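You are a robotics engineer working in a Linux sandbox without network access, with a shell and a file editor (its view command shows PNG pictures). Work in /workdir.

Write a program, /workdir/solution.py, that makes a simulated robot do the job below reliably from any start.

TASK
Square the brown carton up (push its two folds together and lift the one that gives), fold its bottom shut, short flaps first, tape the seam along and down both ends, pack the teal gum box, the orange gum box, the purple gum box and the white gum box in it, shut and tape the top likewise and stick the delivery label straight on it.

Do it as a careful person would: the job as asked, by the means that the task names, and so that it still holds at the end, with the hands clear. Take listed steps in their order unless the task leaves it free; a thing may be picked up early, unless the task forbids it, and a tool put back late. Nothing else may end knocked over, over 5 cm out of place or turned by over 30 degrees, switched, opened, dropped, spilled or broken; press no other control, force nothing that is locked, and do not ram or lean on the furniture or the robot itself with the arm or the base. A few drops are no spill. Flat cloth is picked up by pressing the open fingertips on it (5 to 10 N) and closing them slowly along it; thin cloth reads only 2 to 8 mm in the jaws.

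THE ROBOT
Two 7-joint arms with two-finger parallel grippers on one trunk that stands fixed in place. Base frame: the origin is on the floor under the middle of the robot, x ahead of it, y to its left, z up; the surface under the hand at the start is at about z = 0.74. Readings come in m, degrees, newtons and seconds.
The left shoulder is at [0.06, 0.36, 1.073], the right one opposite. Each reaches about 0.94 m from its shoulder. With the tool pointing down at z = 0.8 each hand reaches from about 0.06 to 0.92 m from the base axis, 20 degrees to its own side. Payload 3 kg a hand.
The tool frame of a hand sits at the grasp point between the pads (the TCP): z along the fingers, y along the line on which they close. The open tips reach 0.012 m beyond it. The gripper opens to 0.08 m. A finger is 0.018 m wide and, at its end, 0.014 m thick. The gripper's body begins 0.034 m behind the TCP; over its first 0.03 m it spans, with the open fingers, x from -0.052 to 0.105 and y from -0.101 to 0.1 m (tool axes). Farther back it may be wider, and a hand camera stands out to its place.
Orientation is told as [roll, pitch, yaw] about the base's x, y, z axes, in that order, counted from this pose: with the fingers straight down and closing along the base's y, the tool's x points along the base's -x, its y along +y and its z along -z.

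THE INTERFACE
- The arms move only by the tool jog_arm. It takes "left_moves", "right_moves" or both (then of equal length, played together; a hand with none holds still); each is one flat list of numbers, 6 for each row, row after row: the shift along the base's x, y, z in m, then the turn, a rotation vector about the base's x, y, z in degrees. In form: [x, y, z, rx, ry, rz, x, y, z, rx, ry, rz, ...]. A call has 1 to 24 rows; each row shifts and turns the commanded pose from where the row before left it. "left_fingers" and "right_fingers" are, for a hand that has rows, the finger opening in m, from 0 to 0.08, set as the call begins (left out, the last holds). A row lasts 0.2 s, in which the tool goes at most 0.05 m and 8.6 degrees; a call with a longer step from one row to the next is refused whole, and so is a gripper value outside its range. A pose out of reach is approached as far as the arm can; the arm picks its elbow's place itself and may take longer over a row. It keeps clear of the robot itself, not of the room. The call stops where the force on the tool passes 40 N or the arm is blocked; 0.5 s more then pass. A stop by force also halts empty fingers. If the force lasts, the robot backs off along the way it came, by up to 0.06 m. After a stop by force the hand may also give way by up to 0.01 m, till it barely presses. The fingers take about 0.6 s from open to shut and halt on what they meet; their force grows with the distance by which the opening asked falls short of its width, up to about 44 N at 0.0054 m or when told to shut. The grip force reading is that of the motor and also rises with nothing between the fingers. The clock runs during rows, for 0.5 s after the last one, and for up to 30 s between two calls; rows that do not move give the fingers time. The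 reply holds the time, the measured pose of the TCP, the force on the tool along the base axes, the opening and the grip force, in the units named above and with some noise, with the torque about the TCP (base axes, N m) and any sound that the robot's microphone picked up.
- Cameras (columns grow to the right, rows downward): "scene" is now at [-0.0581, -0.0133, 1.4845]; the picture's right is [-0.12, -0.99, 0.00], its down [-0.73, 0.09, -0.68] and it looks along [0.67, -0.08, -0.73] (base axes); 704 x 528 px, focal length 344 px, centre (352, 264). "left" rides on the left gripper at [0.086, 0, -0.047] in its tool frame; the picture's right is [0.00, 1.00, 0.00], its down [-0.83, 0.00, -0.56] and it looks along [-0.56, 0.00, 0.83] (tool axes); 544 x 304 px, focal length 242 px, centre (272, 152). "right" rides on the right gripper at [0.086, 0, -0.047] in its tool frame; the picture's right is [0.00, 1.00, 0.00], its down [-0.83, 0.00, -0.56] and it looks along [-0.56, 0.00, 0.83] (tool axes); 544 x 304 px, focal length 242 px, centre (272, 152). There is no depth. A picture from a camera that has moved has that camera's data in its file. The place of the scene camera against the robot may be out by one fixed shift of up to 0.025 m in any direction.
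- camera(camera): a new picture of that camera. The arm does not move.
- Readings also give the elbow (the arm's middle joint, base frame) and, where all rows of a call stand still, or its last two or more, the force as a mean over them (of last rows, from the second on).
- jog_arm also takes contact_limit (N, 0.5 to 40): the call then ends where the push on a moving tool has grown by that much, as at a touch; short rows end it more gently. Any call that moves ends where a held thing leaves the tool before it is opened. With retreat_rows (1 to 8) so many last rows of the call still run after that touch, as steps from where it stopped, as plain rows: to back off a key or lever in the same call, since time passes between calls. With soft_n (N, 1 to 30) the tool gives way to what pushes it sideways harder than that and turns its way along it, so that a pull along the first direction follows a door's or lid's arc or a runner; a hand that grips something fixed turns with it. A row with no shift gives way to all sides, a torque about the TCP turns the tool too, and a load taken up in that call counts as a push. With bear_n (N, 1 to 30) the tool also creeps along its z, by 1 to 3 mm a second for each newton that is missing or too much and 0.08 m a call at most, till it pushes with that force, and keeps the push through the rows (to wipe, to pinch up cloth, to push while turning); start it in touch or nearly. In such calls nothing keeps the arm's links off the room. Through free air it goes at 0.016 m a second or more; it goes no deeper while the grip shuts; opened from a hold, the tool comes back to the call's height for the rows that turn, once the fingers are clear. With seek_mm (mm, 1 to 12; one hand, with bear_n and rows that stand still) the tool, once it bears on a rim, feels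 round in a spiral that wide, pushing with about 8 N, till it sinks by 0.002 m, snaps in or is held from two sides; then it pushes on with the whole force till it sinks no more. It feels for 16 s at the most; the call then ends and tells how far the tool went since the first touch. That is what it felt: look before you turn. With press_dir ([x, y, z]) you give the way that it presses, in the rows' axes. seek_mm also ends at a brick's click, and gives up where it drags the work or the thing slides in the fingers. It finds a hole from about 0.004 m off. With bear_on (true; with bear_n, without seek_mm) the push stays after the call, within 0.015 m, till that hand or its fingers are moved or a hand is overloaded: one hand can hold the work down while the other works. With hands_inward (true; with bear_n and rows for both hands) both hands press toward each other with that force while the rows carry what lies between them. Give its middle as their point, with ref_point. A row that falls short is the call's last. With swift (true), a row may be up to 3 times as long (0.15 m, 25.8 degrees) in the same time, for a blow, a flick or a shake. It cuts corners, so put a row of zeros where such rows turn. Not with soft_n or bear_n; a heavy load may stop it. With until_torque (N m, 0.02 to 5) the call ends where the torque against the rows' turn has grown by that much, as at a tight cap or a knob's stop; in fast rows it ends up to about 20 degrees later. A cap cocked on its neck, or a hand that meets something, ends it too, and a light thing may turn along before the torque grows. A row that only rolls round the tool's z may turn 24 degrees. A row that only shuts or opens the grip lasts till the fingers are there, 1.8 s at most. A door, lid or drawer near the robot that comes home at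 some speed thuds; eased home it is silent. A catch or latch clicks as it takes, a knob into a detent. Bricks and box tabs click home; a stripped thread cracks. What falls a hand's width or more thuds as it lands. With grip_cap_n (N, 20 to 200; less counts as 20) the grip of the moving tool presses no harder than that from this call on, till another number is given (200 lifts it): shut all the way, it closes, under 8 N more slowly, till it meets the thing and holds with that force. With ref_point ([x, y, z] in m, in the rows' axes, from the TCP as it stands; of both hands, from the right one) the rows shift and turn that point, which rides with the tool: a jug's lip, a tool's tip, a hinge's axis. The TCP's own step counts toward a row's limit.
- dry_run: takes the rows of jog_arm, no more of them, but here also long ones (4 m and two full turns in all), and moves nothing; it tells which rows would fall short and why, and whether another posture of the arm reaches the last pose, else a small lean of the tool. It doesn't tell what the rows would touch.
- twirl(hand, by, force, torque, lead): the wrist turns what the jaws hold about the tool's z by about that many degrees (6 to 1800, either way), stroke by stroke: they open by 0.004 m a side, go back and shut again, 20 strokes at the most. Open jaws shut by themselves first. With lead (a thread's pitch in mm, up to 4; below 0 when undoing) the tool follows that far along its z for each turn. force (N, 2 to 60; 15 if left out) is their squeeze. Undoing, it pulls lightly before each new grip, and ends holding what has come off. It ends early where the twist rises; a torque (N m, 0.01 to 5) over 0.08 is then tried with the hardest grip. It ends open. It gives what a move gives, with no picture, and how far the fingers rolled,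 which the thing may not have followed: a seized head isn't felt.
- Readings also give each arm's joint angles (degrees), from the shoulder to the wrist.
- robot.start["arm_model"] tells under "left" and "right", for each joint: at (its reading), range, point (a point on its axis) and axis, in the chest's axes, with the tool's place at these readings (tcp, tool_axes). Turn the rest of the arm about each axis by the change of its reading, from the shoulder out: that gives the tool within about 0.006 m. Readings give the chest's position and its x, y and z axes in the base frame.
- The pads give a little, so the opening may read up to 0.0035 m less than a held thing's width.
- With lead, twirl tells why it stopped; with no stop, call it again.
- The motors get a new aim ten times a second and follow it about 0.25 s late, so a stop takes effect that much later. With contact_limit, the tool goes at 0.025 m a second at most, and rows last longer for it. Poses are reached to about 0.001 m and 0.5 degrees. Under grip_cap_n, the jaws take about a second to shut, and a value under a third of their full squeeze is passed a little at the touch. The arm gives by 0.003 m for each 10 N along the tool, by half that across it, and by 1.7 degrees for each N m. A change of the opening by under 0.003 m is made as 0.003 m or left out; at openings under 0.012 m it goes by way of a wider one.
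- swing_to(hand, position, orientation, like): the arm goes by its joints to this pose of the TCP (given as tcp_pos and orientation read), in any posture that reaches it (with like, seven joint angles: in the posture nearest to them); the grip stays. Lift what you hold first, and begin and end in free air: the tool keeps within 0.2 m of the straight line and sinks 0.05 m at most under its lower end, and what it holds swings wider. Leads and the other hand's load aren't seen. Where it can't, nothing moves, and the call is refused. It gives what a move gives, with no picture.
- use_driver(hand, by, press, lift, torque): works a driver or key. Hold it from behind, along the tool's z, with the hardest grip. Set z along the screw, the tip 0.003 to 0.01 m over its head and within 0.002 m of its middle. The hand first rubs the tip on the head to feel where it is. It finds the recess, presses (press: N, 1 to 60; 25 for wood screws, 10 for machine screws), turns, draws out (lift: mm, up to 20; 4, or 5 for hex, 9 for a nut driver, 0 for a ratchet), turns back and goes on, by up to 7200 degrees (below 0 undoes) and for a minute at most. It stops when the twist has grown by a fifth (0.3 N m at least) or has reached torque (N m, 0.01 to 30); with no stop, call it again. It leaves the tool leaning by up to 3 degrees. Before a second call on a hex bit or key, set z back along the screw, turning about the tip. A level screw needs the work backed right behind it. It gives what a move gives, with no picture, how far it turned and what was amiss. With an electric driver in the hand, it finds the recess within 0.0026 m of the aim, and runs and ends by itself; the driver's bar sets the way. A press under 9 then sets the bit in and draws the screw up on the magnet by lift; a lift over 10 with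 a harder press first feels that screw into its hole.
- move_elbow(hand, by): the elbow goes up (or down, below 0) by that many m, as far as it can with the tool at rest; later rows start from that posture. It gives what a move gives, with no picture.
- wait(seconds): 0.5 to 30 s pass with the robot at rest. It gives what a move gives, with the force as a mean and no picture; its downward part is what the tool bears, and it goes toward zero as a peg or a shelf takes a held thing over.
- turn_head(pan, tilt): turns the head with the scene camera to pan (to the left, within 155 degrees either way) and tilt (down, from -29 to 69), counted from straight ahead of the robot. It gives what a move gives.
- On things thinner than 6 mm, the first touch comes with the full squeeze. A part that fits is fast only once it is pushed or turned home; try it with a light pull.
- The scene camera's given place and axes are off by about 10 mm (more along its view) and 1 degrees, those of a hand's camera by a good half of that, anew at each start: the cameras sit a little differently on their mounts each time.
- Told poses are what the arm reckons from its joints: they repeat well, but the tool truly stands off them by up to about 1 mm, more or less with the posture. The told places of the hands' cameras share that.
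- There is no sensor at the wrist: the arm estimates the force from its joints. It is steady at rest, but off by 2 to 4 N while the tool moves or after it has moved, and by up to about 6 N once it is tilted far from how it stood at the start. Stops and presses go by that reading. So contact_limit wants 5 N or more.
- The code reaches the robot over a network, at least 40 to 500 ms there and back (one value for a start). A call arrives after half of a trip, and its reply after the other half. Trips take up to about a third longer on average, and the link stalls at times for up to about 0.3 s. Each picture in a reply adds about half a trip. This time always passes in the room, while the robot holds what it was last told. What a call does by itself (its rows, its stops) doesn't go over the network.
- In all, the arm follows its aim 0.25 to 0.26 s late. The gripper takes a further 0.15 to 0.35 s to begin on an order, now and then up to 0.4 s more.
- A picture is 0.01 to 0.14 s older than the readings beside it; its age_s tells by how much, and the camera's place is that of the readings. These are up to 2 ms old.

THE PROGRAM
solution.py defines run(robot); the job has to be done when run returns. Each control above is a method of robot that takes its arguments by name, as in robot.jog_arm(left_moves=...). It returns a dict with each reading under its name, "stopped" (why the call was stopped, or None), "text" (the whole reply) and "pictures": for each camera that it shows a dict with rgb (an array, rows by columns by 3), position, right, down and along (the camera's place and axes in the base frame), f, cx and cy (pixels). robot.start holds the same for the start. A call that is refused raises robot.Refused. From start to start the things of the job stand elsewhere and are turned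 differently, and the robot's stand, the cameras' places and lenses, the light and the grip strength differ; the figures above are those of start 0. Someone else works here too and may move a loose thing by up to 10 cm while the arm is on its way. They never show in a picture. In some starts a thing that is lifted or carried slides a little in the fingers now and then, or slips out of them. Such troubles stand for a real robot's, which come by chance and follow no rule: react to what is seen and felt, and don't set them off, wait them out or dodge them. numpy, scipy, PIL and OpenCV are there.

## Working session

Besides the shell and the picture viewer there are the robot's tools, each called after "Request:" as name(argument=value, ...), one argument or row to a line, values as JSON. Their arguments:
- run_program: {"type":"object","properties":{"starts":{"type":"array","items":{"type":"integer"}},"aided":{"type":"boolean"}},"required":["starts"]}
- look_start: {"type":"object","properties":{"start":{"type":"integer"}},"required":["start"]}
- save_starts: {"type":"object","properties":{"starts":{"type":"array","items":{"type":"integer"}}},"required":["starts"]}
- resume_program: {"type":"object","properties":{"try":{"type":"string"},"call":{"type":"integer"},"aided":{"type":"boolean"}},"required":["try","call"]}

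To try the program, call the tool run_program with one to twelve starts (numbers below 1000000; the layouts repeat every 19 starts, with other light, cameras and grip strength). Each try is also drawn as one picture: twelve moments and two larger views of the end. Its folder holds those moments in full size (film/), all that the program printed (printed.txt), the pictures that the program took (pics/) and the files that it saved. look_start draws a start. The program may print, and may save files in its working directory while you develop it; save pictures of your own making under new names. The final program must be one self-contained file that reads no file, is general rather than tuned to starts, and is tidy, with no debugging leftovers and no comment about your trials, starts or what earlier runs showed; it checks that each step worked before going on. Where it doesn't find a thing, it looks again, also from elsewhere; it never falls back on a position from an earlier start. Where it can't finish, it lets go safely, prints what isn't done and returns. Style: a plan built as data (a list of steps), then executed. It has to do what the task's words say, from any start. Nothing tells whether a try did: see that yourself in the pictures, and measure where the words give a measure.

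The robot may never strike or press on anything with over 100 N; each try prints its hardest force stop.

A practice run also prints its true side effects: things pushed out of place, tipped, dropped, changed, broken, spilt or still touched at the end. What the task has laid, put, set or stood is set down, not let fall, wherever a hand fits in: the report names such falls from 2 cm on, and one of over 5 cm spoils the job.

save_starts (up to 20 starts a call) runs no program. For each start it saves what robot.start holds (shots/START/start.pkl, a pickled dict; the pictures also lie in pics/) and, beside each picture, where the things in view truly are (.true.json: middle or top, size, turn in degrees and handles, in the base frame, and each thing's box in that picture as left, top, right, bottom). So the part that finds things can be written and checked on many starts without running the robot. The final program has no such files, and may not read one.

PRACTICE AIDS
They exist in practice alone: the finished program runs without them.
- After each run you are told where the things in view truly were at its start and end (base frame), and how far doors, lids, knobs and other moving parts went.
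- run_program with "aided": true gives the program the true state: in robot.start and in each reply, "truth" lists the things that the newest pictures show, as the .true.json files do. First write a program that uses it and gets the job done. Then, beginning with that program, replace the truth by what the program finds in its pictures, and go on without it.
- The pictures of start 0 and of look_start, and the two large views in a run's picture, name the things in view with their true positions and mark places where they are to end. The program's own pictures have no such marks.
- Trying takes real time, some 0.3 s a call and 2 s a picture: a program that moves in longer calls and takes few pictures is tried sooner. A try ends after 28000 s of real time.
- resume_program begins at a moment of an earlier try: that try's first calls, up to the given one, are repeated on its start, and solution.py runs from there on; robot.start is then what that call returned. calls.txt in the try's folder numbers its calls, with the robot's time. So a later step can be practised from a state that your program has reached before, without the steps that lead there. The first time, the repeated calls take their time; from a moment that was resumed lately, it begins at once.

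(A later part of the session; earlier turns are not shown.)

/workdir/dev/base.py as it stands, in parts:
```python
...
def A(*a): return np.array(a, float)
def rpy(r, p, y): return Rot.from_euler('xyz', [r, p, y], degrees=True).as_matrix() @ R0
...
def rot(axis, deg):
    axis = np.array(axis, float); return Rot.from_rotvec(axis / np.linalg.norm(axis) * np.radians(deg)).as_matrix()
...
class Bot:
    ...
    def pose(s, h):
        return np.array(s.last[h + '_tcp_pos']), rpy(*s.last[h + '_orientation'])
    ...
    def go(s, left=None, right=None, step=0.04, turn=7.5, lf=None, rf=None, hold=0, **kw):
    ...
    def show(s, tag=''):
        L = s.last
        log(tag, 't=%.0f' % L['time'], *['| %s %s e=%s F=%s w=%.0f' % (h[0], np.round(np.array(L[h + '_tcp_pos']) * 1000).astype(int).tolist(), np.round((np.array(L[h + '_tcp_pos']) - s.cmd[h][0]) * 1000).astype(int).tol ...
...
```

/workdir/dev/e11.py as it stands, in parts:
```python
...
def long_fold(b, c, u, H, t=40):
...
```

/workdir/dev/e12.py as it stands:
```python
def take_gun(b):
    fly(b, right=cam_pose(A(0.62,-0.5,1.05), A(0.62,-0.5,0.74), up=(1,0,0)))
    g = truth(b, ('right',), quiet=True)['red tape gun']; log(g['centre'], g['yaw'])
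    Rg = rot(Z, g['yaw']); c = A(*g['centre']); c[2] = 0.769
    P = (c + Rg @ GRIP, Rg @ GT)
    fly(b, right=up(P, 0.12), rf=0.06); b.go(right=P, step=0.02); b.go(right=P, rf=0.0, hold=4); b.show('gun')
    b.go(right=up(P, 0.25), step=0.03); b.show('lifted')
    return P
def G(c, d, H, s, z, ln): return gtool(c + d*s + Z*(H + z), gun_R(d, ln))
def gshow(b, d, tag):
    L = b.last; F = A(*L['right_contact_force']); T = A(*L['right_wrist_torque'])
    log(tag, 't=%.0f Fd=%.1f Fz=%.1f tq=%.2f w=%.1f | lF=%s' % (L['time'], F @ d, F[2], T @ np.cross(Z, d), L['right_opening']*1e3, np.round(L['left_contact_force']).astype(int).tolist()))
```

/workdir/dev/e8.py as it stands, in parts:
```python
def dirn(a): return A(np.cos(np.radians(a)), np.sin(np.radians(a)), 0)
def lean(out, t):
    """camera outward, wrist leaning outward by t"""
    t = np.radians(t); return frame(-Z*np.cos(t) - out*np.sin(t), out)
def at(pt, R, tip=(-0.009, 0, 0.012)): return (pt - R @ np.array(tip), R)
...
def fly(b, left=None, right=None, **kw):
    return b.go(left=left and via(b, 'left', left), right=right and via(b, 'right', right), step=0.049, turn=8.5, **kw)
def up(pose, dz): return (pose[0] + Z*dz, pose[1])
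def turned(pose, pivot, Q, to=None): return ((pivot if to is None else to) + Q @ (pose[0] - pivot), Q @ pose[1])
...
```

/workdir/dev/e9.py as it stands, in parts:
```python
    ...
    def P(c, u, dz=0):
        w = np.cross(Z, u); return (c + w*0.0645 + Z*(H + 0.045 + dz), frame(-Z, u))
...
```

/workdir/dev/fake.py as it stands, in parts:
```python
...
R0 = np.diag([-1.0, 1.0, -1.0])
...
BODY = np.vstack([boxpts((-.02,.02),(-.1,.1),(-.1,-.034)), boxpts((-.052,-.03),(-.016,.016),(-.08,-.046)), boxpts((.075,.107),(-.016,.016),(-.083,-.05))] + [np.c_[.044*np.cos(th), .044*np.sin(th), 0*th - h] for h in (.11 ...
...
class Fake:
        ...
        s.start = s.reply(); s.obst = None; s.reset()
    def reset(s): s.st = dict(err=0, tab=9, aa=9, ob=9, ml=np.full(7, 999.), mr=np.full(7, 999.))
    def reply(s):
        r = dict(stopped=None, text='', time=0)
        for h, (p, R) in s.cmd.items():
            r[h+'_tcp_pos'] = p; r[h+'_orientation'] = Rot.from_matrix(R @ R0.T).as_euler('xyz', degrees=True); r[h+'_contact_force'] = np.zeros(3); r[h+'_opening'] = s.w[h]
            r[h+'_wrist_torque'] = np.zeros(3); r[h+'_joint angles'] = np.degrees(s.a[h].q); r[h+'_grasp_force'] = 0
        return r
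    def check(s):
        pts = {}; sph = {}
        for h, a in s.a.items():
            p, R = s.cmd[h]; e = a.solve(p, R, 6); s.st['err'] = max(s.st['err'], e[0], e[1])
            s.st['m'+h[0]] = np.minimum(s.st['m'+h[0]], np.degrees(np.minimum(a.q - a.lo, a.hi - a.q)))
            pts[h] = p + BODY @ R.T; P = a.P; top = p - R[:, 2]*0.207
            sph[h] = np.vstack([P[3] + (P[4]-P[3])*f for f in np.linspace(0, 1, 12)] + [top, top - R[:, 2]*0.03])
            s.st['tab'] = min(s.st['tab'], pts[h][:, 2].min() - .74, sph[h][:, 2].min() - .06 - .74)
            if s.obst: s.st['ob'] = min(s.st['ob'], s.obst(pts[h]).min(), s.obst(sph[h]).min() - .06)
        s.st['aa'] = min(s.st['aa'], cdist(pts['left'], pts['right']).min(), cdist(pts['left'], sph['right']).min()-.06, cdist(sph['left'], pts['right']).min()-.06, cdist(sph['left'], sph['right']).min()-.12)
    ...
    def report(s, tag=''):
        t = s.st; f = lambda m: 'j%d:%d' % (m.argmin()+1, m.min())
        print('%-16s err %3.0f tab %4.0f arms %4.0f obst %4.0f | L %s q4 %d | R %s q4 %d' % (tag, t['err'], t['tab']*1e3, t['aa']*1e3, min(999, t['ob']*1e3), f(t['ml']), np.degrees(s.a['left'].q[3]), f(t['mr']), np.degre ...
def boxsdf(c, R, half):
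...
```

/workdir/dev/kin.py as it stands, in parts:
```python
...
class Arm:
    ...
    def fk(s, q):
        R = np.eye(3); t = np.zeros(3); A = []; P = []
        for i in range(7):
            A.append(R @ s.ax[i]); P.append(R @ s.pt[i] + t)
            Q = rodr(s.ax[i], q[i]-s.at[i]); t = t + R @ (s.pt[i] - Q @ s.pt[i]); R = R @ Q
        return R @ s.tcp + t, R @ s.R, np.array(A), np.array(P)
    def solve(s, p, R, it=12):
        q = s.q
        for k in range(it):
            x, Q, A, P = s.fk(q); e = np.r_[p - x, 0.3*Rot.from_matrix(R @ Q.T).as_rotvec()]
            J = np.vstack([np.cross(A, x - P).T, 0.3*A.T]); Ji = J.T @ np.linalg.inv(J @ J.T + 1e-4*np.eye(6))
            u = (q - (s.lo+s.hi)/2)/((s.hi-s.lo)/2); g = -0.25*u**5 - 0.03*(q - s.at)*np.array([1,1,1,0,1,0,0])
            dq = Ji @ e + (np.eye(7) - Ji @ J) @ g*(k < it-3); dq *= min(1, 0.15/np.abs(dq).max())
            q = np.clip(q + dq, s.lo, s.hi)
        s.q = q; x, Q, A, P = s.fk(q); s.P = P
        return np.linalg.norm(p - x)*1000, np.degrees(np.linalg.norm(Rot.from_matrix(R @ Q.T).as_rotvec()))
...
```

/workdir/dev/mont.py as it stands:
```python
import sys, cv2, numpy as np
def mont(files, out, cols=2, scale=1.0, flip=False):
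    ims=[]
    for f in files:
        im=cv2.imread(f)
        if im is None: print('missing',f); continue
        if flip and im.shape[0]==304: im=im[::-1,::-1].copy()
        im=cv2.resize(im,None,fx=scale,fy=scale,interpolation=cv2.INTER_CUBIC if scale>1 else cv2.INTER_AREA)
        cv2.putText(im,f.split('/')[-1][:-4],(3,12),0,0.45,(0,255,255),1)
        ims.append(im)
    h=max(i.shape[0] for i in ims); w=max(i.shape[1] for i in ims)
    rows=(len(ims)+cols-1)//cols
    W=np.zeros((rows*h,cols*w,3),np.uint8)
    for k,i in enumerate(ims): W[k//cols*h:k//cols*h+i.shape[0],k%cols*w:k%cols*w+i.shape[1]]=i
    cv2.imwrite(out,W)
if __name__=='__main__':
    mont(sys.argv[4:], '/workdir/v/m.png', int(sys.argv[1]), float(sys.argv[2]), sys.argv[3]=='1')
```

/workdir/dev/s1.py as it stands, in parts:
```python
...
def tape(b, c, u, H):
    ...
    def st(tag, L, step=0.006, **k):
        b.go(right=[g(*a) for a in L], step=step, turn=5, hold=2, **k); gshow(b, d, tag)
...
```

View /workdir/v/m.png

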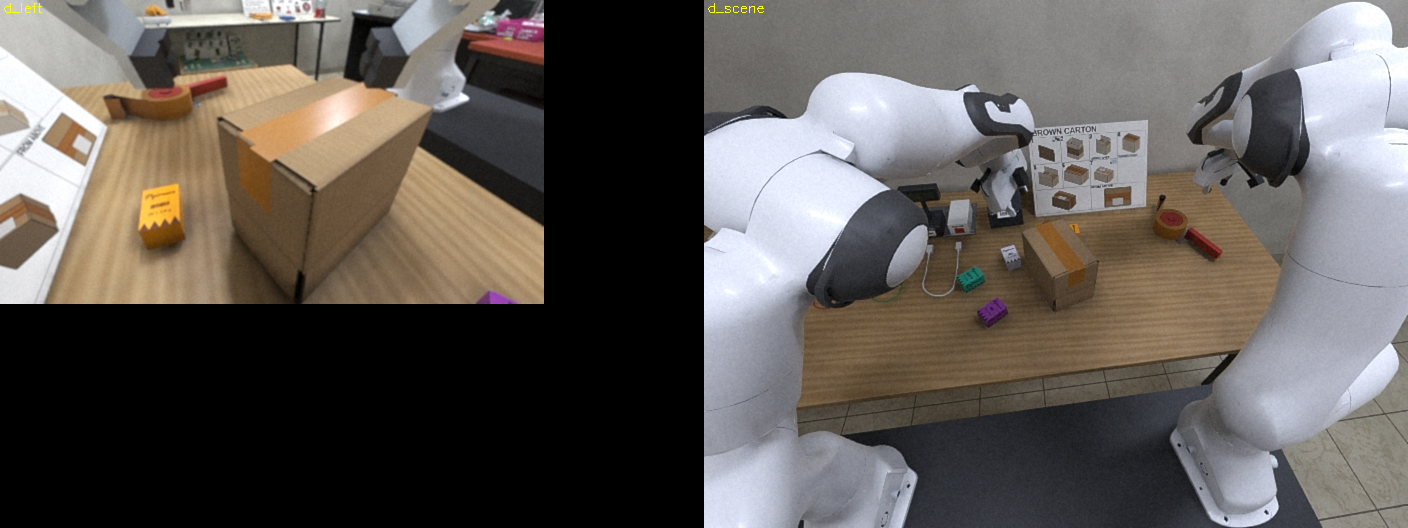

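```bash
cd /workdir/dev
cat > s2.py <<'EOF'
def roll_over(b, axis, half, start, goal, first, lift, yaw=0.0, ln=64):
    """hug two opposite walls at `start`, roll a quarter turn about axis and set that point down at `goal`"""
    sides = (('left', 1), ('right', -1))
    H = {h: turned(at(start + axis*s*half, lean(-axis*s, -ln), (0.009, 0, 0.012)), start, rot(axis, -first)) for h, s in sides}
    off = lambda P, a, gap, dz=0: {h: (P[h][0] + a*s*gap + Z*dz, P[h][1]) for h, s in sides}
    fly(b, **off(H, axis, 0.04, 0.12), lf=0.04, rf=0.04); b.go(**off(H, axis, 0.02)); b.show('beside')
    H = off(H, axis, -0.004); b.go(**H, step=0.005, hold=2); b.show('hug')
    M = lambda f: rot(Z, yaw*f) @ rot(axis, 90*f)
    path = {h: [up(H[h], 0.015)] + [turned(H[h], start, M(f), start + (goal - start)*f + Z*(0.015 + lift*np.sin(np.pi*f))) for f in np.arange(1, 13)/12] for h in H}
    b.go(**path, step=0.02, turn=8); b.show('turned')
    E = {h: up(path[h][-1], -0.015) for h in H}; axis = M(1) @ axis
    b.go(**E, step=0.005, hold=2); b.show('down')
    b.go(**off(E, axis, 0.03), step=0.01); E = off(E, axis, 0.05, 0.1); b.go(**E); b.go(**{h: (None, rot(axis, first - 90) @ E[h][1]) for h in E}); b.show('out'); truth(b, ('scene',), 'hugged')
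def flip(b, c, u):
    w = np.cross(Z, u)
    roll_over(b, w, 0.0665, c + Z*0.1115, c + Z*0.099, 45, 0.04)
    roll_over(b, w, 0.0665, c - u*0.02 + Z*0.099, c + Z*0.0705, 55, 0.025)
EOF
cat > t5.py <<'EOF'
import sys
for f in ('base','e8','e9','s1','s2'): exec(open(f+'.py').read())
from fake import *
def log(*a): pass
def truth(b, *a, **k): pass
Bot.show = lambda s, tag='': s.r.report(tag) if tag in ('hug','turned','out') else None
for W, ua in (((0.52,-0.08),21),((0.55,-0.05),15)):
    r = Fake(); b = Bot(r); flip(b, A(*W, 0.74), dirn(ua))
EOF
python3 t5.py
```

```text
hug              err   0 tab   37 arms  151 obst  999 | L j5:0 q4 138 | R j4:43 q4 126
turned           err   0 tab   39 arms  151 obst  999 | L j5:0 q4 130 | R j7:40 q4 101
out              err   0 tab   24 arms  151 obst  999 | L j4:29 q4 144 | R j7:37 q4 117
hug              err  11 tab   14 arms  151 obst  999 | L j5:0 q4 140 | R j4:41 q4 129
turned           err  11 tab   23 arms  151 obst  999 | L j5:0 q4 128 | R j4:43 q4 104
out              err   0 tab    8 arms  151 obst  999 | L j4:30 q4 143 | R j7:48 q4 116
hug              err   0 tab   37 arms  151 obst  999 | L j5:16 q4 134 | R j4:42 q4 124
turned           err   0 tab   39 arms  151 obst  999 | L j5:16 q4 124 | R j7:37 q4 100
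out              err   0 tab   24 arms  151 obst  999 | L j4:33 q4 140 | R j7:34 q4 117
hug              err   0 tab   14 arms  151 obst  999 | L j5:10 q4 137 | R j4:40 q4 128
turned           err   0 tab   23 arms  151 obst  999 | L j5:10 q4 123 | R j4:44 q4 103
out              err   0 tab    8 arms  151 obst  999 | L j4:34 q4 139 | R j7:44 q4 117
```

```bash
cd /workdir/dev; cat > r21.py <<'EOF'
def run(robot):
    b = Bot(robot); c = A(0.524, -0.083, 0.74); u = dirn(21); w = np.cross(Z, u)
    fly(b, left=(A(0.48, 0.25, 1.1), rpy(0, 0, 0)), right=(A(0.5, -0.35, 1.1), rpy(0, 0, 0)))
    c1 = A(0.535, -0.10, 0.74); u1 = dirn(15); w1 = np.cross(Z, u1)
    roll_over(b, w, 0.0665, c + Z*0.1115, c1 + Z*0.099, 45, 0.04, -6)
    roll_over(b, w1, 0.0665, c1 - u1*0.025 + Z*0.099, c1 + Z*0.0755, 55, 0.025)
    truth(b, ('scene', 'left', 'right'), 'up')
EOF
cat base.py e8.py e9.py e12.py s1.py s2.py r21.py > ../solution.py
```

```text
(no output)
```

Request:
resume_program(
  try="031_start12",
  call=134,
  aided=true,
)

```text
start 12: the program ran to its end; ended at 276 s after 26 calls; force stops 0; side effects: none; picture: runs/032_start12/film.png
truly, at the start (base frame, m): brown carton middle [0.502, -0.188, 0.742], turned -103.0 degrees; teal gum box middle [0.551, 0.181, 0.758], turned -148.0 degrees; brown carton inside top [0.462, -0.178, 0.806], turned -103.0 degrees; orange gum box middle [0.712, -0.143, 0.758], turned 179.0 degrees; purple gum box middle [0.425, 0.114, 0.758], turned -144.0 degrees; white gum box middle [0.624, 0.057, 0.758], turned -74.0 degrees; delivery label middle [0.799, 0.067, 0.815], turned -87.0 degrees; brown carton front top flap middle [0.58, -0.206, 0.742], turned to 0.0 degrees (shut 90.0, open 0.0); brown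 carton left top flap middle [0.584, -0.174, 0.748], turned to 0.0 degrees (shut 90.0, open 0.0); brown carton back top flap middle [0.552, -0.328, 0.75], turned to 0.0 degrees (shut 90.0, open 0.0); brown carton left wall middle [0.51, -0.156, 0.748], turned to 2.0 degrees (shut 90.0, open 0.0); brown carton back wall middle [0.474, -0.309, 0.75], turned to 178.0 degrees (shut 90.0, open 0.0); brown carton left bottom flap middle [0.436, -0.139, 0.748], turned to 0.0 degrees (shut 90.0, open 0.0); brown carton front bottom flap middle [0.425, -0.17, 0.742], turned to 0.0 degrees (shut 90.0, open 0.0); brown carton back bottom flap middle [0.396, -0.291, 0.75], turned to 0.0 degrees (shut 90.0, open 0.0); white lead middle [0.591, 0.28, 0.743]
truly, at the end (base frame, m): brown carton middle [0.51, -0.046, 0.851], turned -163.0 degrees; teal gum box middle [0.551, 0.181, 0.758], turned -148.0 degrees; brown carton inside top [0.528, -0.108, 0.894], turned -163.0 degrees; orange gum box middle [0.712, -0.143, 0.758], turned 179.0 degrees; purple gum box middle [0.425, 0.114, 0.758], turned -144.0 degrees; white gum box middle [0.627, 0.058, 0.758], turned -76.0 degrees; delivery label middle [0.799, 0.067, 0.815], turned -87.0 degrees; brown carton front bottom flap middle [0.519, -0.077, 0.899], turned to 90.4 degrees (shut 90.0, open 0.0); brown carton left bottom flap middle [0.587, -0.088, 0.895], turned to 90.6 degrees (shut 90.0, open 0.0); brown carton right bottom flap middle [0.463, -0.129, 0.896], turned to 90.2 degrees (shut 90.0, open 0.0); brown carton front top flap middle [0.51, -0.046, 0.771], turned to -0.2 degrees (shut 90.0, open 0.0); brown carton back bottom flap middle [0.531, -0.14, 0.9], turned to 90.2 degrees (shut 90.0, open 0.0); brown carton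 left wall middle [0.618, -0.081, 0.851], turned to 86.9 degrees (shut 90.0, open 0.0); brown carton right wall middle [0.432, -0.136, 0.851], turned to 86.9 degrees (shut 90.0, open 0.0); brown carton back wall middle [0.54, -0.171, 0.851], turned to 93.1 degrees (shut 90.0, open 0.0); brown carton right top flap middle [0.432, -0.136, 0.775], turned to 0.0 degrees (shut 90.0, open 0.0)
truly, parts that move: brown carton front top flap turns from 90 (shut) to 0 (open) degrees: 0 at the start, -0.2 to 0.9 on the way, -0.2 at the end; brown carton left top flap turns from 90 (shut) to 0 (open) degrees: 0 at the start, 0 to 0 on the way, 0 at the end; brown carton back top flap turns from 90 (shut) to 0 (open) degrees: 0 at the start, 0 to 0.9 on the way, 0.6 at the end; brown carton left wall turns from 90 (shut) to 0 (open) degrees: 2 at the start, 2 to 86.9 on the way, 86.9 at the end; brown carton back wall turns from 90 (shut) to 0 (open) degrees: 178 at the start, 93.1 to 178 on the way, 93.1 at the end; brown carton left bottom flap turns from 90 (shut) to 0 (open) degrees: 0 at the start, 0 to 90.7 on the way, 90.6 at the end; brown carton front bottom flap turns from 90 (shut) to 0 (open) degrees: 0 at the start, 0 to 90.4 on the way, 90.4 at the end; brown carton back bottom flap turns from 90 (shut) to 0 (open) degrees: 0 at the start, 0 to 90.4 on the way, 90.2 at the end
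```

```bash
cd /workdir; dev/L | sed -E 's/ (bbf|fbf)=90\.[0-9]//g' | cut -c1-200; python3 dev/mont.py 2 1 1 runs/032_start12/up_{left,scene}.png; tail -1 runs/032_start12/calls.txt
```

```text
032_start12 14:23:55
  ! left hand out of reach,approached as far as the arm can: row 15 (row 15: joint 6 at its end (1 is at the shoulder); short by 0.013 m and 5.0 degrees)
  ! left hand out of reach,approached as far as the arm can: row 1 (row 1: joint 6 at its end (1 is at the shoulder); short by 0.031 m and 5.0 degrees)
beside t=242 | l [482,77,996] e=[0,0,0] F=[0,0,-1] w=40 | r [557,-218,966] e=[-6,-41,117] F=[0,0,3] w=40
  ! left hand out of reach,approached as far as the arm can: row 1 (row 1: joint 6 at its end (1 is at the shoulder); short by 0.003 m and 1.0 degrees)
  ! left hand out of reach,approached as far as the arm can: row 1 (row 1: joint 6 at its end (1 is at the shoulder); short by 0.003 m and 1.0 degrees)
hug t=244 | l [481,76,993] e=[0,0,0] F=[-1,0,0] w=40 | r [557,-217,966] e=[3,-62,117] F=[-1,-1,2] w=40
  ! left hand out of reach,approached as far as the arm can: row 1 (row 1: joint 6 at its end (1 is at the shoulder); short by 0.019 m and 3.0 degrees)
turned t=244 | l [481,76,992] e=[0,0,0] F=[-1,1,0] w=40 | r [556,-217,968] e=[3,-42,117] F=[0,0,1] w=40
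down t=254 | l [511,-27,837] e=[-2,-1,0] F=[1,1,0] w=40 | r [557,-216,954] e=[4,-41,117] F=[0,0,3] w=40
out t=258 | l [498,21,937] e=[-2,-1,0] F=[1,-1,0] w=40 | r [569,-264,1053] e=[3,-41,116] F=[0,1,0] w=40
   T hugged C[0.51,-0.046,0.851] yaw -163.0
  ! left hand out of reach,approached as far as the arm can: row 6 (row 6: joint 6 at its end (1 is at the shoulder); short by 0.001 m and 4.0 degrees)
  ! left hand out of reach,approached as far as the arm can: row 1 (row 1: joint 6 at its end (1 is at the shoulder); short by 0.021 m and 6.0 degrees)
beside t=261 | l [488,18,944] e=[0,0,0] F=[-1,0,0] w=40 | r [558,-262,1040] e=[18,-58,203] F=[1,1,3] w=40
  ! left hand out of reach,approached as far as the arm can: row 1 (row 1: joint 6 at its end (1 is at the shoulder); short by 0.004 m and 1.0 degrees)
hug t=263 | l [488,17,943] e=[0,0,0] F=[0,-1,0] w=40 | r [557,-260,1039] e=[24,-79,202] F=[1,0,2] w=40
  ! left hand out of reach,approached as far as the arm can: row 1 (row 1: joint 6 at its end (1 is at the shoulder); short by 0.016 m and 5.0 degrees)
turned t=264 | l [488,16,942] e=[0,0,0] F=[0,0,0] w=40 | r [557,-259,1042] e=[4,-84,214] F=[0,0,1] w=40
down t=271 | l [512,-26,814] e=[-1,0,1] F=[-1,0,3] w=40 | r [557,-260,1028] e=[4,-85,215] F=[0,2,2] w=40
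out t=275 | l [500,23,914] e=[-1,0,1] F=[0,0,1] w=40 | r [571,-308,1128] e=[4,-84,215] F=[0,2,2] w=40
   T hugged C[0.51,-0.046,0.851] yaw -163.0
   T up C[0.51,-0.046,0.851] yaw -163.0
160 276.0 s camera
```

View /workdir/v/m.png

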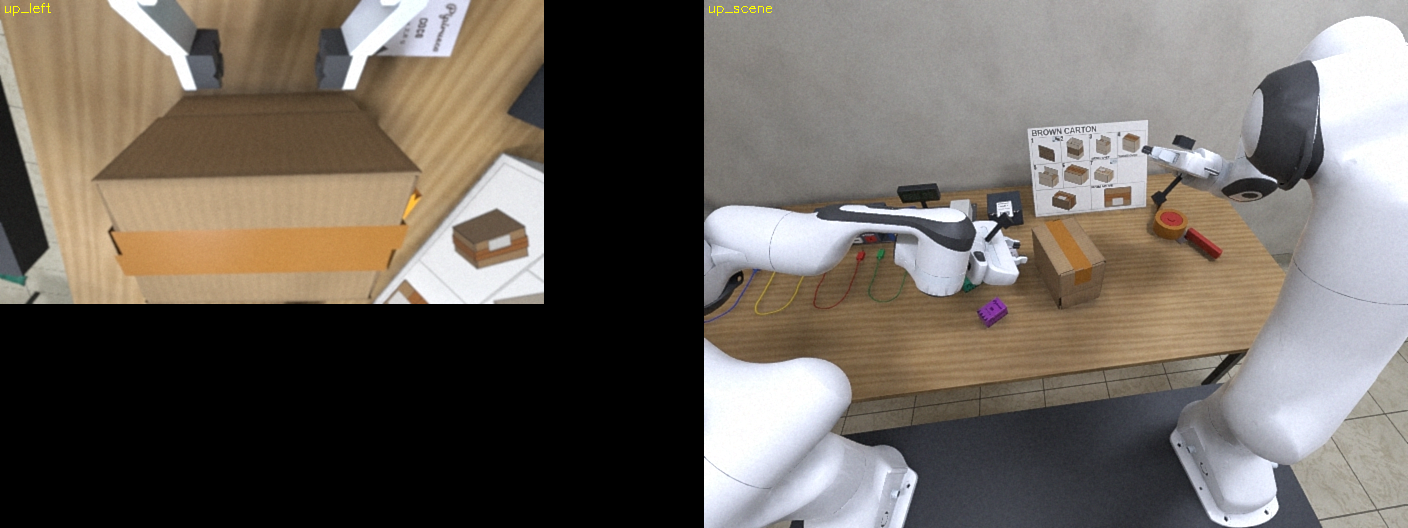

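```bash
cd /workdir/dev; python3 -c "
import pickle,numpy as np
np.set_printoptions(precision=3,suppress=True,linewidth=150)
M=pickle.load(open('../shots/12/start.pkl','rb'))['arm_model']
for h in M:
    for k,v in M[h].items(): print(h,k,np.array(v).tolist())
"; ls ../runs/032_start12 | head -20; head -c 600 ../runs/032_start12/printed.txt
```

```text
left at [15.98, -6.09, 4.82, 125.16, 0.59, 60.89, 20.51]
left range [[-164.0, 164.0], [-99.0, 99.0], [-164.0, 164.0], [6.0, 174.0], [-164.0, 164.0], [-33.0, 179.0], [-209.0, 119.0]]
left point [[0.06, 0.36, 0.0], [0.06, 0.36, 0.0], [0.0278, 0.3692, 0.3142], [0.1045, 0.34, 0.3229], [0.4561, 0.2077, 0.2083], [0.4561, 0.2077, 0.2083], [0.5385, 0.1769, 0.1013]]
left axis [[0.0, 0.0, -1.0], [0.2754, 0.9613, 0.0], [0.102, -0.0292, -0.9944], [0.3547, 0.9349, 0.0089], [-0.8185, 0.306, 0.4862], [0.3501, 0.9367, -0.0001], [-0.0002, 0.0002, 1.0]]
left slides [False, False, False, False, False, False, False]
left tcp [0.5385, 0.1769, 0.0013]
left tool_axes [[-1.0, -0.0003, -0.0002], [-0.0003, 1.0, -0.0002], [0.0002, -0.0002, -1.0]]
right at [7.43, -0.27, 5.36, 128.87, 0.01, 51.37, 12.75]
right range [[-164.0, 164.0], [-99.0, 99.0], [-164.0, 164.0], [6.0, 174.0], [-164.0, 164.0], [-33.0, 179.0], [-209.0, 119.0]]
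right point [[0.06, -0.36, 0.0], [0.06, -0.36, 0.0], [0.0585, -0.3602, 0.316], [0.139, -0.3419, 0.3164], [0.4818, -0.2642, 0.1413], [0.4818, -0.2642, 0.1413], [0.5677, -0.2447, 0.0344]]
right axis [[0.0, 0.0, 1.0], [-0.1293, 0.9916, 0.0], [-0.0047, -0.0006, 1.0], [-0.2214, 0.9752, -0.0004], [0.7622, 0.1728, -0.6239], [-0.2213, 0.9752, -0.0003], [0.0006, -0.0001, -1.0]]
right slides [False, False, False, False, False, False, False]
right tcp [0.5678, -0.2447, -0.0656]
right tool_axes [[-1.0, -0.0006, -0.0006], [-0.0006, 1.0, -0.0001], [0.0006, -0.0001, -1.0]]
calls.txt
film
film.png
hugged_scene.pkl
hugged_scene.png
log.txt
pics
printed.txt
solution.py
up_left.pkl
up_left.png
up_right.pkl
up_right.png
up_scene.pkl
up_scene.png
```

```bash
cd /workdir/dev; cat > r22.py <<'EOF'
class Tap:
    def __init__(s, r): s.r = r; s.start = r.start; s.Refused = r.Refused; s.data = []
    def __getattr__(s, n): return getattr(s.r, n)
    def jog_arm(s, left_moves=None, right_moves=None, **kw):
        n = len(left_moves or right_moves)
        for k in range(0, n, 18):
            a = {h: m[k:k + 18] for h, m in (('left_moves', left_moves), ('right_moves', right_moves)) if m}
            r = s.r.jog_arm(**a, **kw); s.data.append([r['left_joint angles'], r['right_joint angles'], 'out of reach' in r['text']])
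        return r
def truth(*a, **k): pass
def run(robot):
    t = Tap(robot); b = Bot(t); S = robot.start; Bot.show = lambda *a: None
    for W, ua in (((0.524, -0.083), 21), ((0.55, -0.08), 10)):
        for h in ('left', 'right'):
            b.last = robot.swing_to(hand=h, position=S[h + '_tcp_pos'], orientation=S[h + '_orientation'], like=S[h + '_joint angles']); b.cmd[h] = b.pose(h)
        t.data = [[b.last['left_joint angles'], b.last['right_joint angles'], False]]
        c = A(*W, 0.74); w = np.cross(Z, dirn(ua))
        roll_over(b, w, 0.0665, c + Z*0.1115, c + Z*0.099, 45, 0.04)
        pickle.dump(t.data, open('q%d.pkl' % ua, 'wb'))
EOF
cat base.py e8.py e9.py e12.py s1.py s2.py r22.py > ../solution.py
```

```text
(no output)
```

Request:
run_program(
  starts=[12],
  aided=true,
)

```text
start 12: the program ran to its end; ended at 60 s after 48 calls; force stops 0; side effects: none; picture: runs/033_start12/film.png
truly, at the start (base frame, m): brown carton middle [0.502, -0.188, 0.742], turned -103.0 degrees; teal gum box middle [0.551, 0.181, 0.758], turned -148.0 degrees; brown carton inside top [0.462, -0.178, 0.806], turned -103.0 degrees; orange gum box middle [0.712, -0.143, 0.758], turned 179.0 degrees; purple gum box middle [0.425, 0.114, 0.758], turned -144.0 degrees; white gum box middle [0.624, 0.057, 0.758], turned -74.0 degrees; delivery label middle [0.799, 0.067, 0.815], turned -87.0 degrees; brown carton front top flap middle [0.58, -0.206, 0.742], turned to 0.0 degrees (shut 90.0, open 0.0); brown carton left top flap middle [0.584, -0.174, 0.748], turned to 0.0 degrees (shut 90.0, open 0.0); brown carton back top flap middle [0.552, -0.328, 0.75], turned to 0.0 degrees (shut 90.0, open 0.0); brown carton left wall middle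 [0.51, -0.156, 0.748], turned to 2.0 degrees (shut 90.0, open 0.0); brown carton back wall middle [0.474, -0.309, 0.75], turned to 178.0 degrees (shut 90.0, open 0.0); brown carton left bottom flap middle [0.436, -0.139, 0.748], turned to 0.0 degrees (shut 90.0, open 0.0); brown carton front bottom flap middle [0.425, -0.17, 0.742], turned to 0.0 degrees (shut 90.0, open 0.0); brown carton back bottom flap middle [0.396, -0.291, 0.75], turned to 0.0 degrees (shut 90.0, open 0.0); white lead middle [0.591, 0.28, 0.743]
truly, at the end (base frame, m): brown carton middle [0.502, -0.188, 0.742], turned -103.0 degrees; teal gum box middle [0.551, 0.181, 0.758], turned -148.0 degrees; brown carton inside top [0.462, -0.178, 0.806], turned -103.0 degrees; orange gum box middle [0.712, -0.143, 0.758], turned 179.0 degrees; purple gum box middle [0.425, 0.114, 0.758], turned -144.0 degrees; white gum box middle [0.62, 0.085, 0.758], turned -75.0 degrees; delivery label middle [0.799, 0.067, 0.815], turned -87.0 degrees; brown carton left top flap middle [0.584, -0.174, 0.748], turned to 0.0 degrees (shut 90.0, open 0.0); brown carton front top flap middle [0.58, -0.206, 0.742], turned to 0.0 degrees (shut 90.0, open 0.0); brown carton left wall middle [0.51, -0.156, 0.748], turned to 2.0 degrees (shut 90.0, open 0.0); brown carton back top flap middle [0.552, -0.328, 0.75], turned to 0.0 degrees (shut 90.0, open 0.0); brown carton back wall middle [0.474, -0.309, 0.75], turned to 178.0 degrees (shut 90.0, open 0.0); brown carton left bottom flap middle [0.436, -0.139, 0.748], turned to 0.0 degrees (shut 90.0, open 0.0); brown carton front bottom flap middle [0.425, -0.17, 0.742], turned to 0.0 degrees (shut 90.0, open 0.0); brown carton back bottom flap middle [0.396, -0.291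, 0.75], turned to 0.0 degrees (shut 90.0, open 0.0); white lead middle [0.591, 0.28, 0.743]
truly, parts that move: brown carton front top flap turns from 90 (shut) to 0 (open) degrees: 0 at the start, 0 to 0 on the way, 0 at the end; brown carton left top flap turns from 90 (shut) to 0 (open) degrees: 0 at the start, 0 to 0 on the way, 0 at the end; brown carton back top flap turns from 90 (shut) to 0 (open) degrees: 0 at the start, 0 to 0 on the way, 0 at the end; brown carton left wall turns from 90 (shut) to 0 (open) degrees: 2 at the start, 2 to 2 on the way, 2 at the end; brown carton back wall turns from 90 (shut) to 0 (open) degrees: 178 at the start, 178 to 178 on the way, 178 at the end; brown carton left bottom flap turns from 90 (shut) to 0 (open) degrees: 0 at the start, 0 to 0 on the way, 0 at the end; brown carton front bottom flap turns from 90 (shut) to 0 (open) degrees: 0 at the start, 0 to 0 on the way, 0 at the end; brown carton back bottom flap turns from 90 (shut) to 0 (open) degrees: 0 at the start, 0 to 0 on the way, 0 at the end
```

```bash
cd /workdir/dev; ./L | cut -c1-150 | head; cat > t6.py <<'EOF'
from kin import *
np.set_printoptions(precision=2,suppress=True,linewidth=170)
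for ua in (21,10):
  D=pickle.load(open('../runs/033_start12/q%d.pkl'%ua,'rb'))
  a=Arm('left')
  for i in range(1,len(D)):
    q0,q1=np.radians(D[i-1][0]),np.radians(D[i][0]); x,Q,A,P=a.fk((q0+q1)/2)
    J=np.vstack([np.cross(A,x-P).T,A.T]); n=np.linalg.svd(J)[2][-1]; n*=np.sign(n[2])
    if ua==21 or i%3==0: print(ua,np.round(D[i][0]).astype(int),np.round(D[i][1]).astype(int),D[i][2],'null %.1f of %.1f'%(np.degrees(n@(q1-q0)),np.degrees(np.linalg.norm(q1-q0))))
EOF
python3 t6.py
```

```text
033_start12 14:26:01
21 [ 17 -10   6 135   9  45  30] [  6   0   4 130  16  49   7] False null 0.1 of 23.1
21 [ 20 -11   6 144  23  28  35] [  5   1   3 131  32  50   1] False null 0.0 of 24.7
21 [ 30  -9   4 147  54  13  24] [  4   3   3 130  46  54  -4] False null -0.4 of 37.6
21 [ 36  -5   1 141 111  10 -14] [  2   6   2 130  58  60  -8] False null -2.1 of 69.1
21 [ 34  -3   2 141 145  22 -36] [ -1  10   2 129  68  68 -10] False null 0.4 of 42.2
21 [ 34   0   2 146 159  40 -36] [ -3  15   2 127  76  77 -10] False null 0.3 of 23.4
21 [ 33  16   2 143 162  52 -42] [ -3  27   3 126  79  74 -19] False null 0.6 of 21.2
21 [ 34  21   2 141 163  55 -44] [ -2  31   4 124  80  72 -22] False null 0.1 of 6.8
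21 [ 31  22   5 139 164  53 -45] [ -2  30   4 125  82  71 -22] False null 4.6 of 5.6
21 [ 13  25  22 137 164  51 -52] [ -1  30   5 126  82  71 -22] False null 25.8 of 25.9
21 [ 13  25  22 137 164  51 -52] [ -1  30   5 126  82  71 -22] False null -0.0 of 0.1
21 [  4  21  32 135 155  39 -32] [  1  25   4 125  75  71  -1] False null 7.5 of 28.5
21 [ -4  20  39 133 137  32   4] [  3  25   2 121  65  75  26] False null -0.4 of 41.8
21 [-10  25  44 132 117  34  35] [  4  30   0 113  57  82  50] False null -0.3 of 38.4
21 [-14  34  44 130 103  40  58] [  5  39  -1 104  52  92  70] False null 1.9 of 29.6
21 [-15  37  43 128  99  42  65] [  5  43  -1 100  51  95  77] False null 0.0 of 9.1
21 [-14  39  43 128  99  42  64] [  5  44  -1 100  51  94  76] False null -0.1 of 2.6
21 [-14  39  42 128  99  42  64] [  5  45  -1 100  51  94  76] False null -0.0 of 0.8
21 [-17  37  42 131  98  44  63] [ 4 46 -2 98 50 96 76] False null -0.1 of 4.9
21 [-17  37  42 132  98  44  63] [ 3 46 -2 97 50 97 76] False null -0.1 of 1.6
21 [-25  16  49 140  98  52  76] [  1  36  -2  99  48 104  81] False null -0.4 of 29.4
21 [-22  11  49 142 106  46  57] [  1  30  -1 106  50  94  63] False null -0.5 of 22.8
21 [-19   8  50 143 119  39  34] [ -1  25   0 114  55  86  44] False null -0.4 of 27.6
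21 [-18   7  49 143 124  38  25] [ -1  24   0 116  57  83  37] False null -0.2 of 10.5
10 [ 26   0   4 138 105  26 -13] [  6   5  -2 134  72  56 -10] False null -0.9 of 56.6
10 [ 25  25   3 134 141  54 -36] [  0  28   2 129  93  68 -24] False null 0.2 of 6.4
10 [ 27  27   4 131 143  52 -36] [  2  28   4 130  95  66 -25] False null -0.0 of 0.1
10 [ 18  23   9 126 100  51  50] [  4  27   0 118  65  76  51] False null 0.4 of 32.5
10 [ 16  35   7 118  90  65  76] [  4  41  -1 106  59  88  77] False null 0.2 of 2.1
10 [ 12  19   6 127  85  69  84] [  0  31  -3 107  55  96  82] False null 0.9 of 19.4cat: 033_start12/log.txt: No such file or directory
```

```bash
cd /workdir/dev
python3 - <<'EOF'
import re
s=open('kin.py').read()
s=s.replace("g = -0.25*u**5 - 0.03*(q - s.at)*np.array([1,1,1,0,1,0,0])","g = -0.3*np.sign(u)*np.maximum(0, np.abs(u) - 0.97)*10 if like is None else 0.5*(like - q)")
s=s.replace("def solve(s, p, R, it=12):","def solve(s, p, R, it=12, like=None):")
open('kin.py','w').write(s)
s=open('fake.py').read()
s=s.replace("def reset(s): s.st = dict(","def swing_to(s, hand, position, orientation, like):\n        a = s.a[hand]; a.q = np.radians(like); s.cmd[hand] = (np.array(position), Rot.from_euler('xyz', orientation, degrees=True).as_matrix() @ R0); a.solve(*s.cmd[hand], 40, np.radians(like)); return s.reply()\n    def wait(s, **k): return s.reply()\n    def reset(s): s.st = dict(sl=999, sr=999, ")
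s=s.replace("pts[h] = p + BODY","s.st['s'+h[0]] = min(s.st['s'+h[0]], np.degrees(a.q[5])); pts[h] = p + BODY")
s=s.replace("L %s q4 %d | R %s q4 %d","L %s j6 %d | R %s j6 %d").replace("np.degrees(s.a['left'].q[3])","t['sl']").replace("np.degrees(s.a['right'].q[3])","t['sr']")
open('fake.py','w').write(s)
EOF
cat >> s1.py <<'EOF'
def home(b, out=(0, 0), hands=('left', 'right')):
    for h, s, o in (('left', 1, out[0]), ('right', -1, out[1])):
        if h in hands:
            b.last = b.r.swing_to(hand=h, position=[0.48, 0.28*s, 1.08], orientation=[0, 0, 0], like=[11 - o, -12, o, 132, -0.25*o, 54, 11]); b.cmd[h] = b.pose(h)
EOF
cat > t5.py <<'EOF'
import sys
for f in ('base','e8','e9','s1','s2'): exec(open(f+'.py').read())
from fake import *
def log(*a): pass
def truth(b, *a, **k): pass
Bot.show = lambda s, tag='': None
for W, ua in (((0.52,-0.08),21),((0.55,-0.08),10)):
  for o in (0, 20, 40, 60, 80):
    r = Fake(); b = Bot(r); home(b, (o, 0)); q = np.round(b.last['left_joint angles']); r.reset(); flip(b, A(*W, 0.74), dirn(ua)); r.report('%d %d' % (ua, o)); print('    ', q)
EOF
python3 t5.py
```

```text
21 0             err  14 tab    8 arms  151 obst  999 | L j5:0 j6 8 | R j4:34 j6 54
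     [ 11. -21.  -0. 140.  -0.  62.  11.]
21 20            err   9 tab    8 arms  151 obst  999 | L j5:0 j6 -18 | R j4:34 j6 54
     [ -6. -22.  15. 140.   6.  62.   6.]
21 40            err   7 tab    8 arms  151 obst  999 | L j5:0 j6 -16 | R j4:34 j6 54
     [-21. -24.  29. 139.  13.  63.   0.]
21 60            err  15 tab    8 arms  151 obst  999 | L j2:0 j6 -25 | R j4:34 j6 54
     [-32. -28.  39. 139.  19.  64.  -5.]
21 80            err   6 tab    8 arms  151 obst  999 | L j5:0 j6 -21 | R j4:34 j6 54
     [-41. -32.  46. 139.  24.  66.  -9.]
10 0             err   0 tab    8 arms  151 obst  999 | L j5:13 j6 23 | R j4:31 j6 48
     [ 11. -21.  -0. 140.  -0.  62.  11.]
10 20            err   0 tab    8 arms  151 obst  999 | L j5:15 j6 25 | R j4:31 j6 48
     [ -6. -22.  15. 140.   6.  62.   6.]
10 40            err   0 tab    8 arms  151 obst  999 | L j5:16 j6 28 | R j4:31 j6 48
     [-21. -24.  29. 139.  13.  63.   0.]
10 60            err   0 tab    8 arms  151 obst  999 | L j5:17 j6 15 | R j4:31 j6 48
     [-32. -28.  39. 139.  19.  64.  -5.]
10 80            err   0 tab    8 arms  151 obst  999 | L j5:18 j6 1 | R j4:31 j6 48
     [-41. -32.  46. 139.  24.  66.  -9.]
```

```bash
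cd /workdir/dev; cat > off.py <<'EOF'
import sys
for f in ('base','e8','e9','e11','e12','s1','s2'): exec(open(f+'.py').read())
from fake import *
def log(*a): pass
def truth(b, *a, **k): pass
def gshow(*a): pass
def feel(b, hand, pose, x, limit, sense, goal, stiffness, stride=0.004):
    b.go(**{hand: pose(x)}); x += 0.012; b.go(**{hand: pose(x)}); return x
Bot.show = lambda s, tag='': None
EOF
cat > t5.py <<'EOF'
exec(open('off.py').read())
for W, ua in (((0.52,-0.08),20),((0.53,-0.08),10),((0.53,-0.02),10),((0.53,-0.08),0),((0.53,-0.02),0),((0.53,0.04),0),((0.53,-0.02),-10)):
    c = A(*W, 0.74); u = dirn(ua); r = Fake(); b = Bot(r); print(W, ua)
    for H in (0.1615, 0.1):
        home(b); P = (A(0.63,-0.45,1.02), GT); fly(b, right=P); r.reset(); tape(b, c, u, H); fly(b, right=P); r.report('  tape %.2f' % H)
    home(b); r.reset(); flip(b, c, u); r.report('  flip')
    home(b); r.reset(); long_fold(b, c, u, 0.1595); r.report('  long')
EOF
python3 t5.py
```

```text
(0.52, -0.08) 20
  tape 0.16      err   0 tab  156 arms   34 obst  999 | L j4:28 j6 11 | R j4:9 j6 55
  tape 0.10      err   0 tab   95 arms   34 obst  999 | L j7:25 j6 0 | R j4:11 j6 55
  flip           err  11 tab    8 arms  151 obst  999 | L j5:0 j6 9 | R j4:33 j6 54
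  long           err   0 tab  145 arms   54 obst  999 | L j4:27 j6 18 | R j4:35 j6 56
(0.53, -0.08) 10
  tape 0.16      err   0 tab  156 arms   34 obst  999 | L j4:30 j6 19 | R j4:2 j6 55
  tape 0.10      err   0 tab   95 arms   34 obst  999 | L j4:27 j6 9 | R j4:5 j6 55
  flip           err   0 tab    8 arms  151 obst  999 | L j5:11 j6 22 | R j4:30 j6 48
  long           err   0 tab  145 arms   54 obst  999 | L j4:33 j6 25 | R j4:34 j6 50
(0.53, -0.02) 10
  tape 0.16      err   0 tab  156 arms   34 obst  999 | L j4:23 j6 24 | R j4:5 j6 55
  tape 0.10      err   0 tab   95 arms   34 obst  999 | L j4:20 j6 13 | R j4:7 j6 55
  flip           err   0 tab    8 arms  151 obst  999 | L j5:18 j6 24 | R j4:30 j6 45
  long           err   0 tab  145 arms   54 obst  999 | L j4:31 j6 30 | R j4:34 j6 46
(0.53, -0.08) 0
  tape 0.16      err  22 tab  156 arms   34 obst  999 | L j4:31 j6 26 | R j4:0 j6 55
  tape 0.10      err   0 tab   95 arms   34 obst  999 | L j4:29 j6 17 | R j4:0 j6 55
  flip           err   0 tab    8 arms  151 obst  999 | L j4:27 j6 32 | R j4:24 j6 39
  long           err   0 tab  145 arms   54 obst  999 | L j4:34 j6 33 | R j4:34 j6 43
(0.53, -0.02) 0
  tape 0.16      err   0 tab  156 arms   34 obst  999 | L j4:25 j6 31 | R j4:3 j6 55
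  tape 0.10      err   0 tab   95 arms   34 obst  999 | L j4:23 j6 21 | R j4:5 j6 55
  flip           err   0 tab    8 arms  151 obst  999 | L j4:26 j6 35 | R j4:25 j6 37
  long           err   0 tab  145 arms   54 obst  999 | L j4:34 j6 37 | R j4:34 j6 39
(0.53, 0.04) 0
  tape 0.16      err   0 tab  156 arms   34 obst  999 | L j4:21 j6 27 | R j4:10 j6 55
  tape 0.10      err   0 tab   95 arms   34 obst  999 | L j4:18 j6 20 | R j4:12 j6 55
  flip           err   0 tab    8 arms  151 obst  999 | L j4:24 j6 38 | R j4:26 j6 34
  long           err   0 tab  145 arms   54 obst  999 | L j4:34 j6 41 | R j4:34 j6 35
(0.53, -0.02) -10
  tape 0.16      err   0 tab  156 arms   34 obst  999 | L j4:29 j6 28 | R j4:6 j6 55
  tape 0.10      err   0 tab   95 arms   34 obst  999 | L j4:27 j6 21 | R j4:7 j6 54
  flip           err   0 tab    8 arms  151 obst  999 | L j4:31 j6 44 | R j4:19 j6 26
  long           err   0 tab  145 arms   54 obst  999 | L j4:34 j6 44 | R j4:30 j6 32
```

```bash
cd /workdir/dev; cat > lay.py <<'EOF'
import json,glob,numpy as np,cv2
def things(s):
    T={}
    for k in (s,s+19,s+38):
      for f in sorted(glob.glob('/workdir/shots/%d/pics/*.true.json'%k)):
        d=json.load(open(f))
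        for t in (d if isinstance(d,list) else d.get('things',d)): T.setdefault(t['name'],t)
    return T
def rect(c,yaw,x,y):
    a=np.radians(yaw); R=np.array([[np.cos(a),-np.sin(a)],[np.sin(a),np.cos(a)]])
    return np.array([[x[0],y[0]],[x[1],y[0]],[x[1],y[1]],[x[0],y[1]]])@R.T+np.array(c[:2])
if __name__=='__main__':
  S=230; tiles=[]
  for s in range(20):
    im=np.full((int(.75*S),int(1.25*S),3),255,np.uint8); px=lambda P: np.int32(np.c_[(.5-P[:,1])*S,(1.0-P[:,0])*S])
    if s<19:
      for n,t in things(s).items():
        if n=='brown carton':
            cv2.fillPoly(im,[px(rect(t['centre'],t['yaw'],(-.095,.22),(-.11,.11)))],(110,150,190)); cv2.fillPoly(im,[px(rect(t['centre'],t['yaw'],(-.095,-.08),(-.11,.11)))],(0,0,0))
        elif 'size' in t and 'centre' in t and 'inside' not in n:
            z=t['size']; col=(0,0,220) if 'gun' in n else (0,170,0) if 'gum' in n else (200,0,0) if 'label' in n else (120,120,120)
            cv2.polylines(im,[px(rect(t['centre'],t['yaw'],(-z[0]/2,z[0]/2),(-z[1]/2,z[1]/2)))],True,col,1)
      cv2.polylines(im,[px(rect((.53,0),5,(-.1,.1),(-.066,.066)))],True,(255,0,255),1)
      cv2.putText(im,str(s),(3,165),0,.5,(0,0,0),1); im[0]=im[:,0]=0
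    tiles.append(im)
  cv2.imwrite('/workdir/v/m.png',np.vstack([np.hstack(tiles[i:i+5]) for i in range(0,20,5)]))
EOF
python3 lay.py
```

```text
(no output)
```

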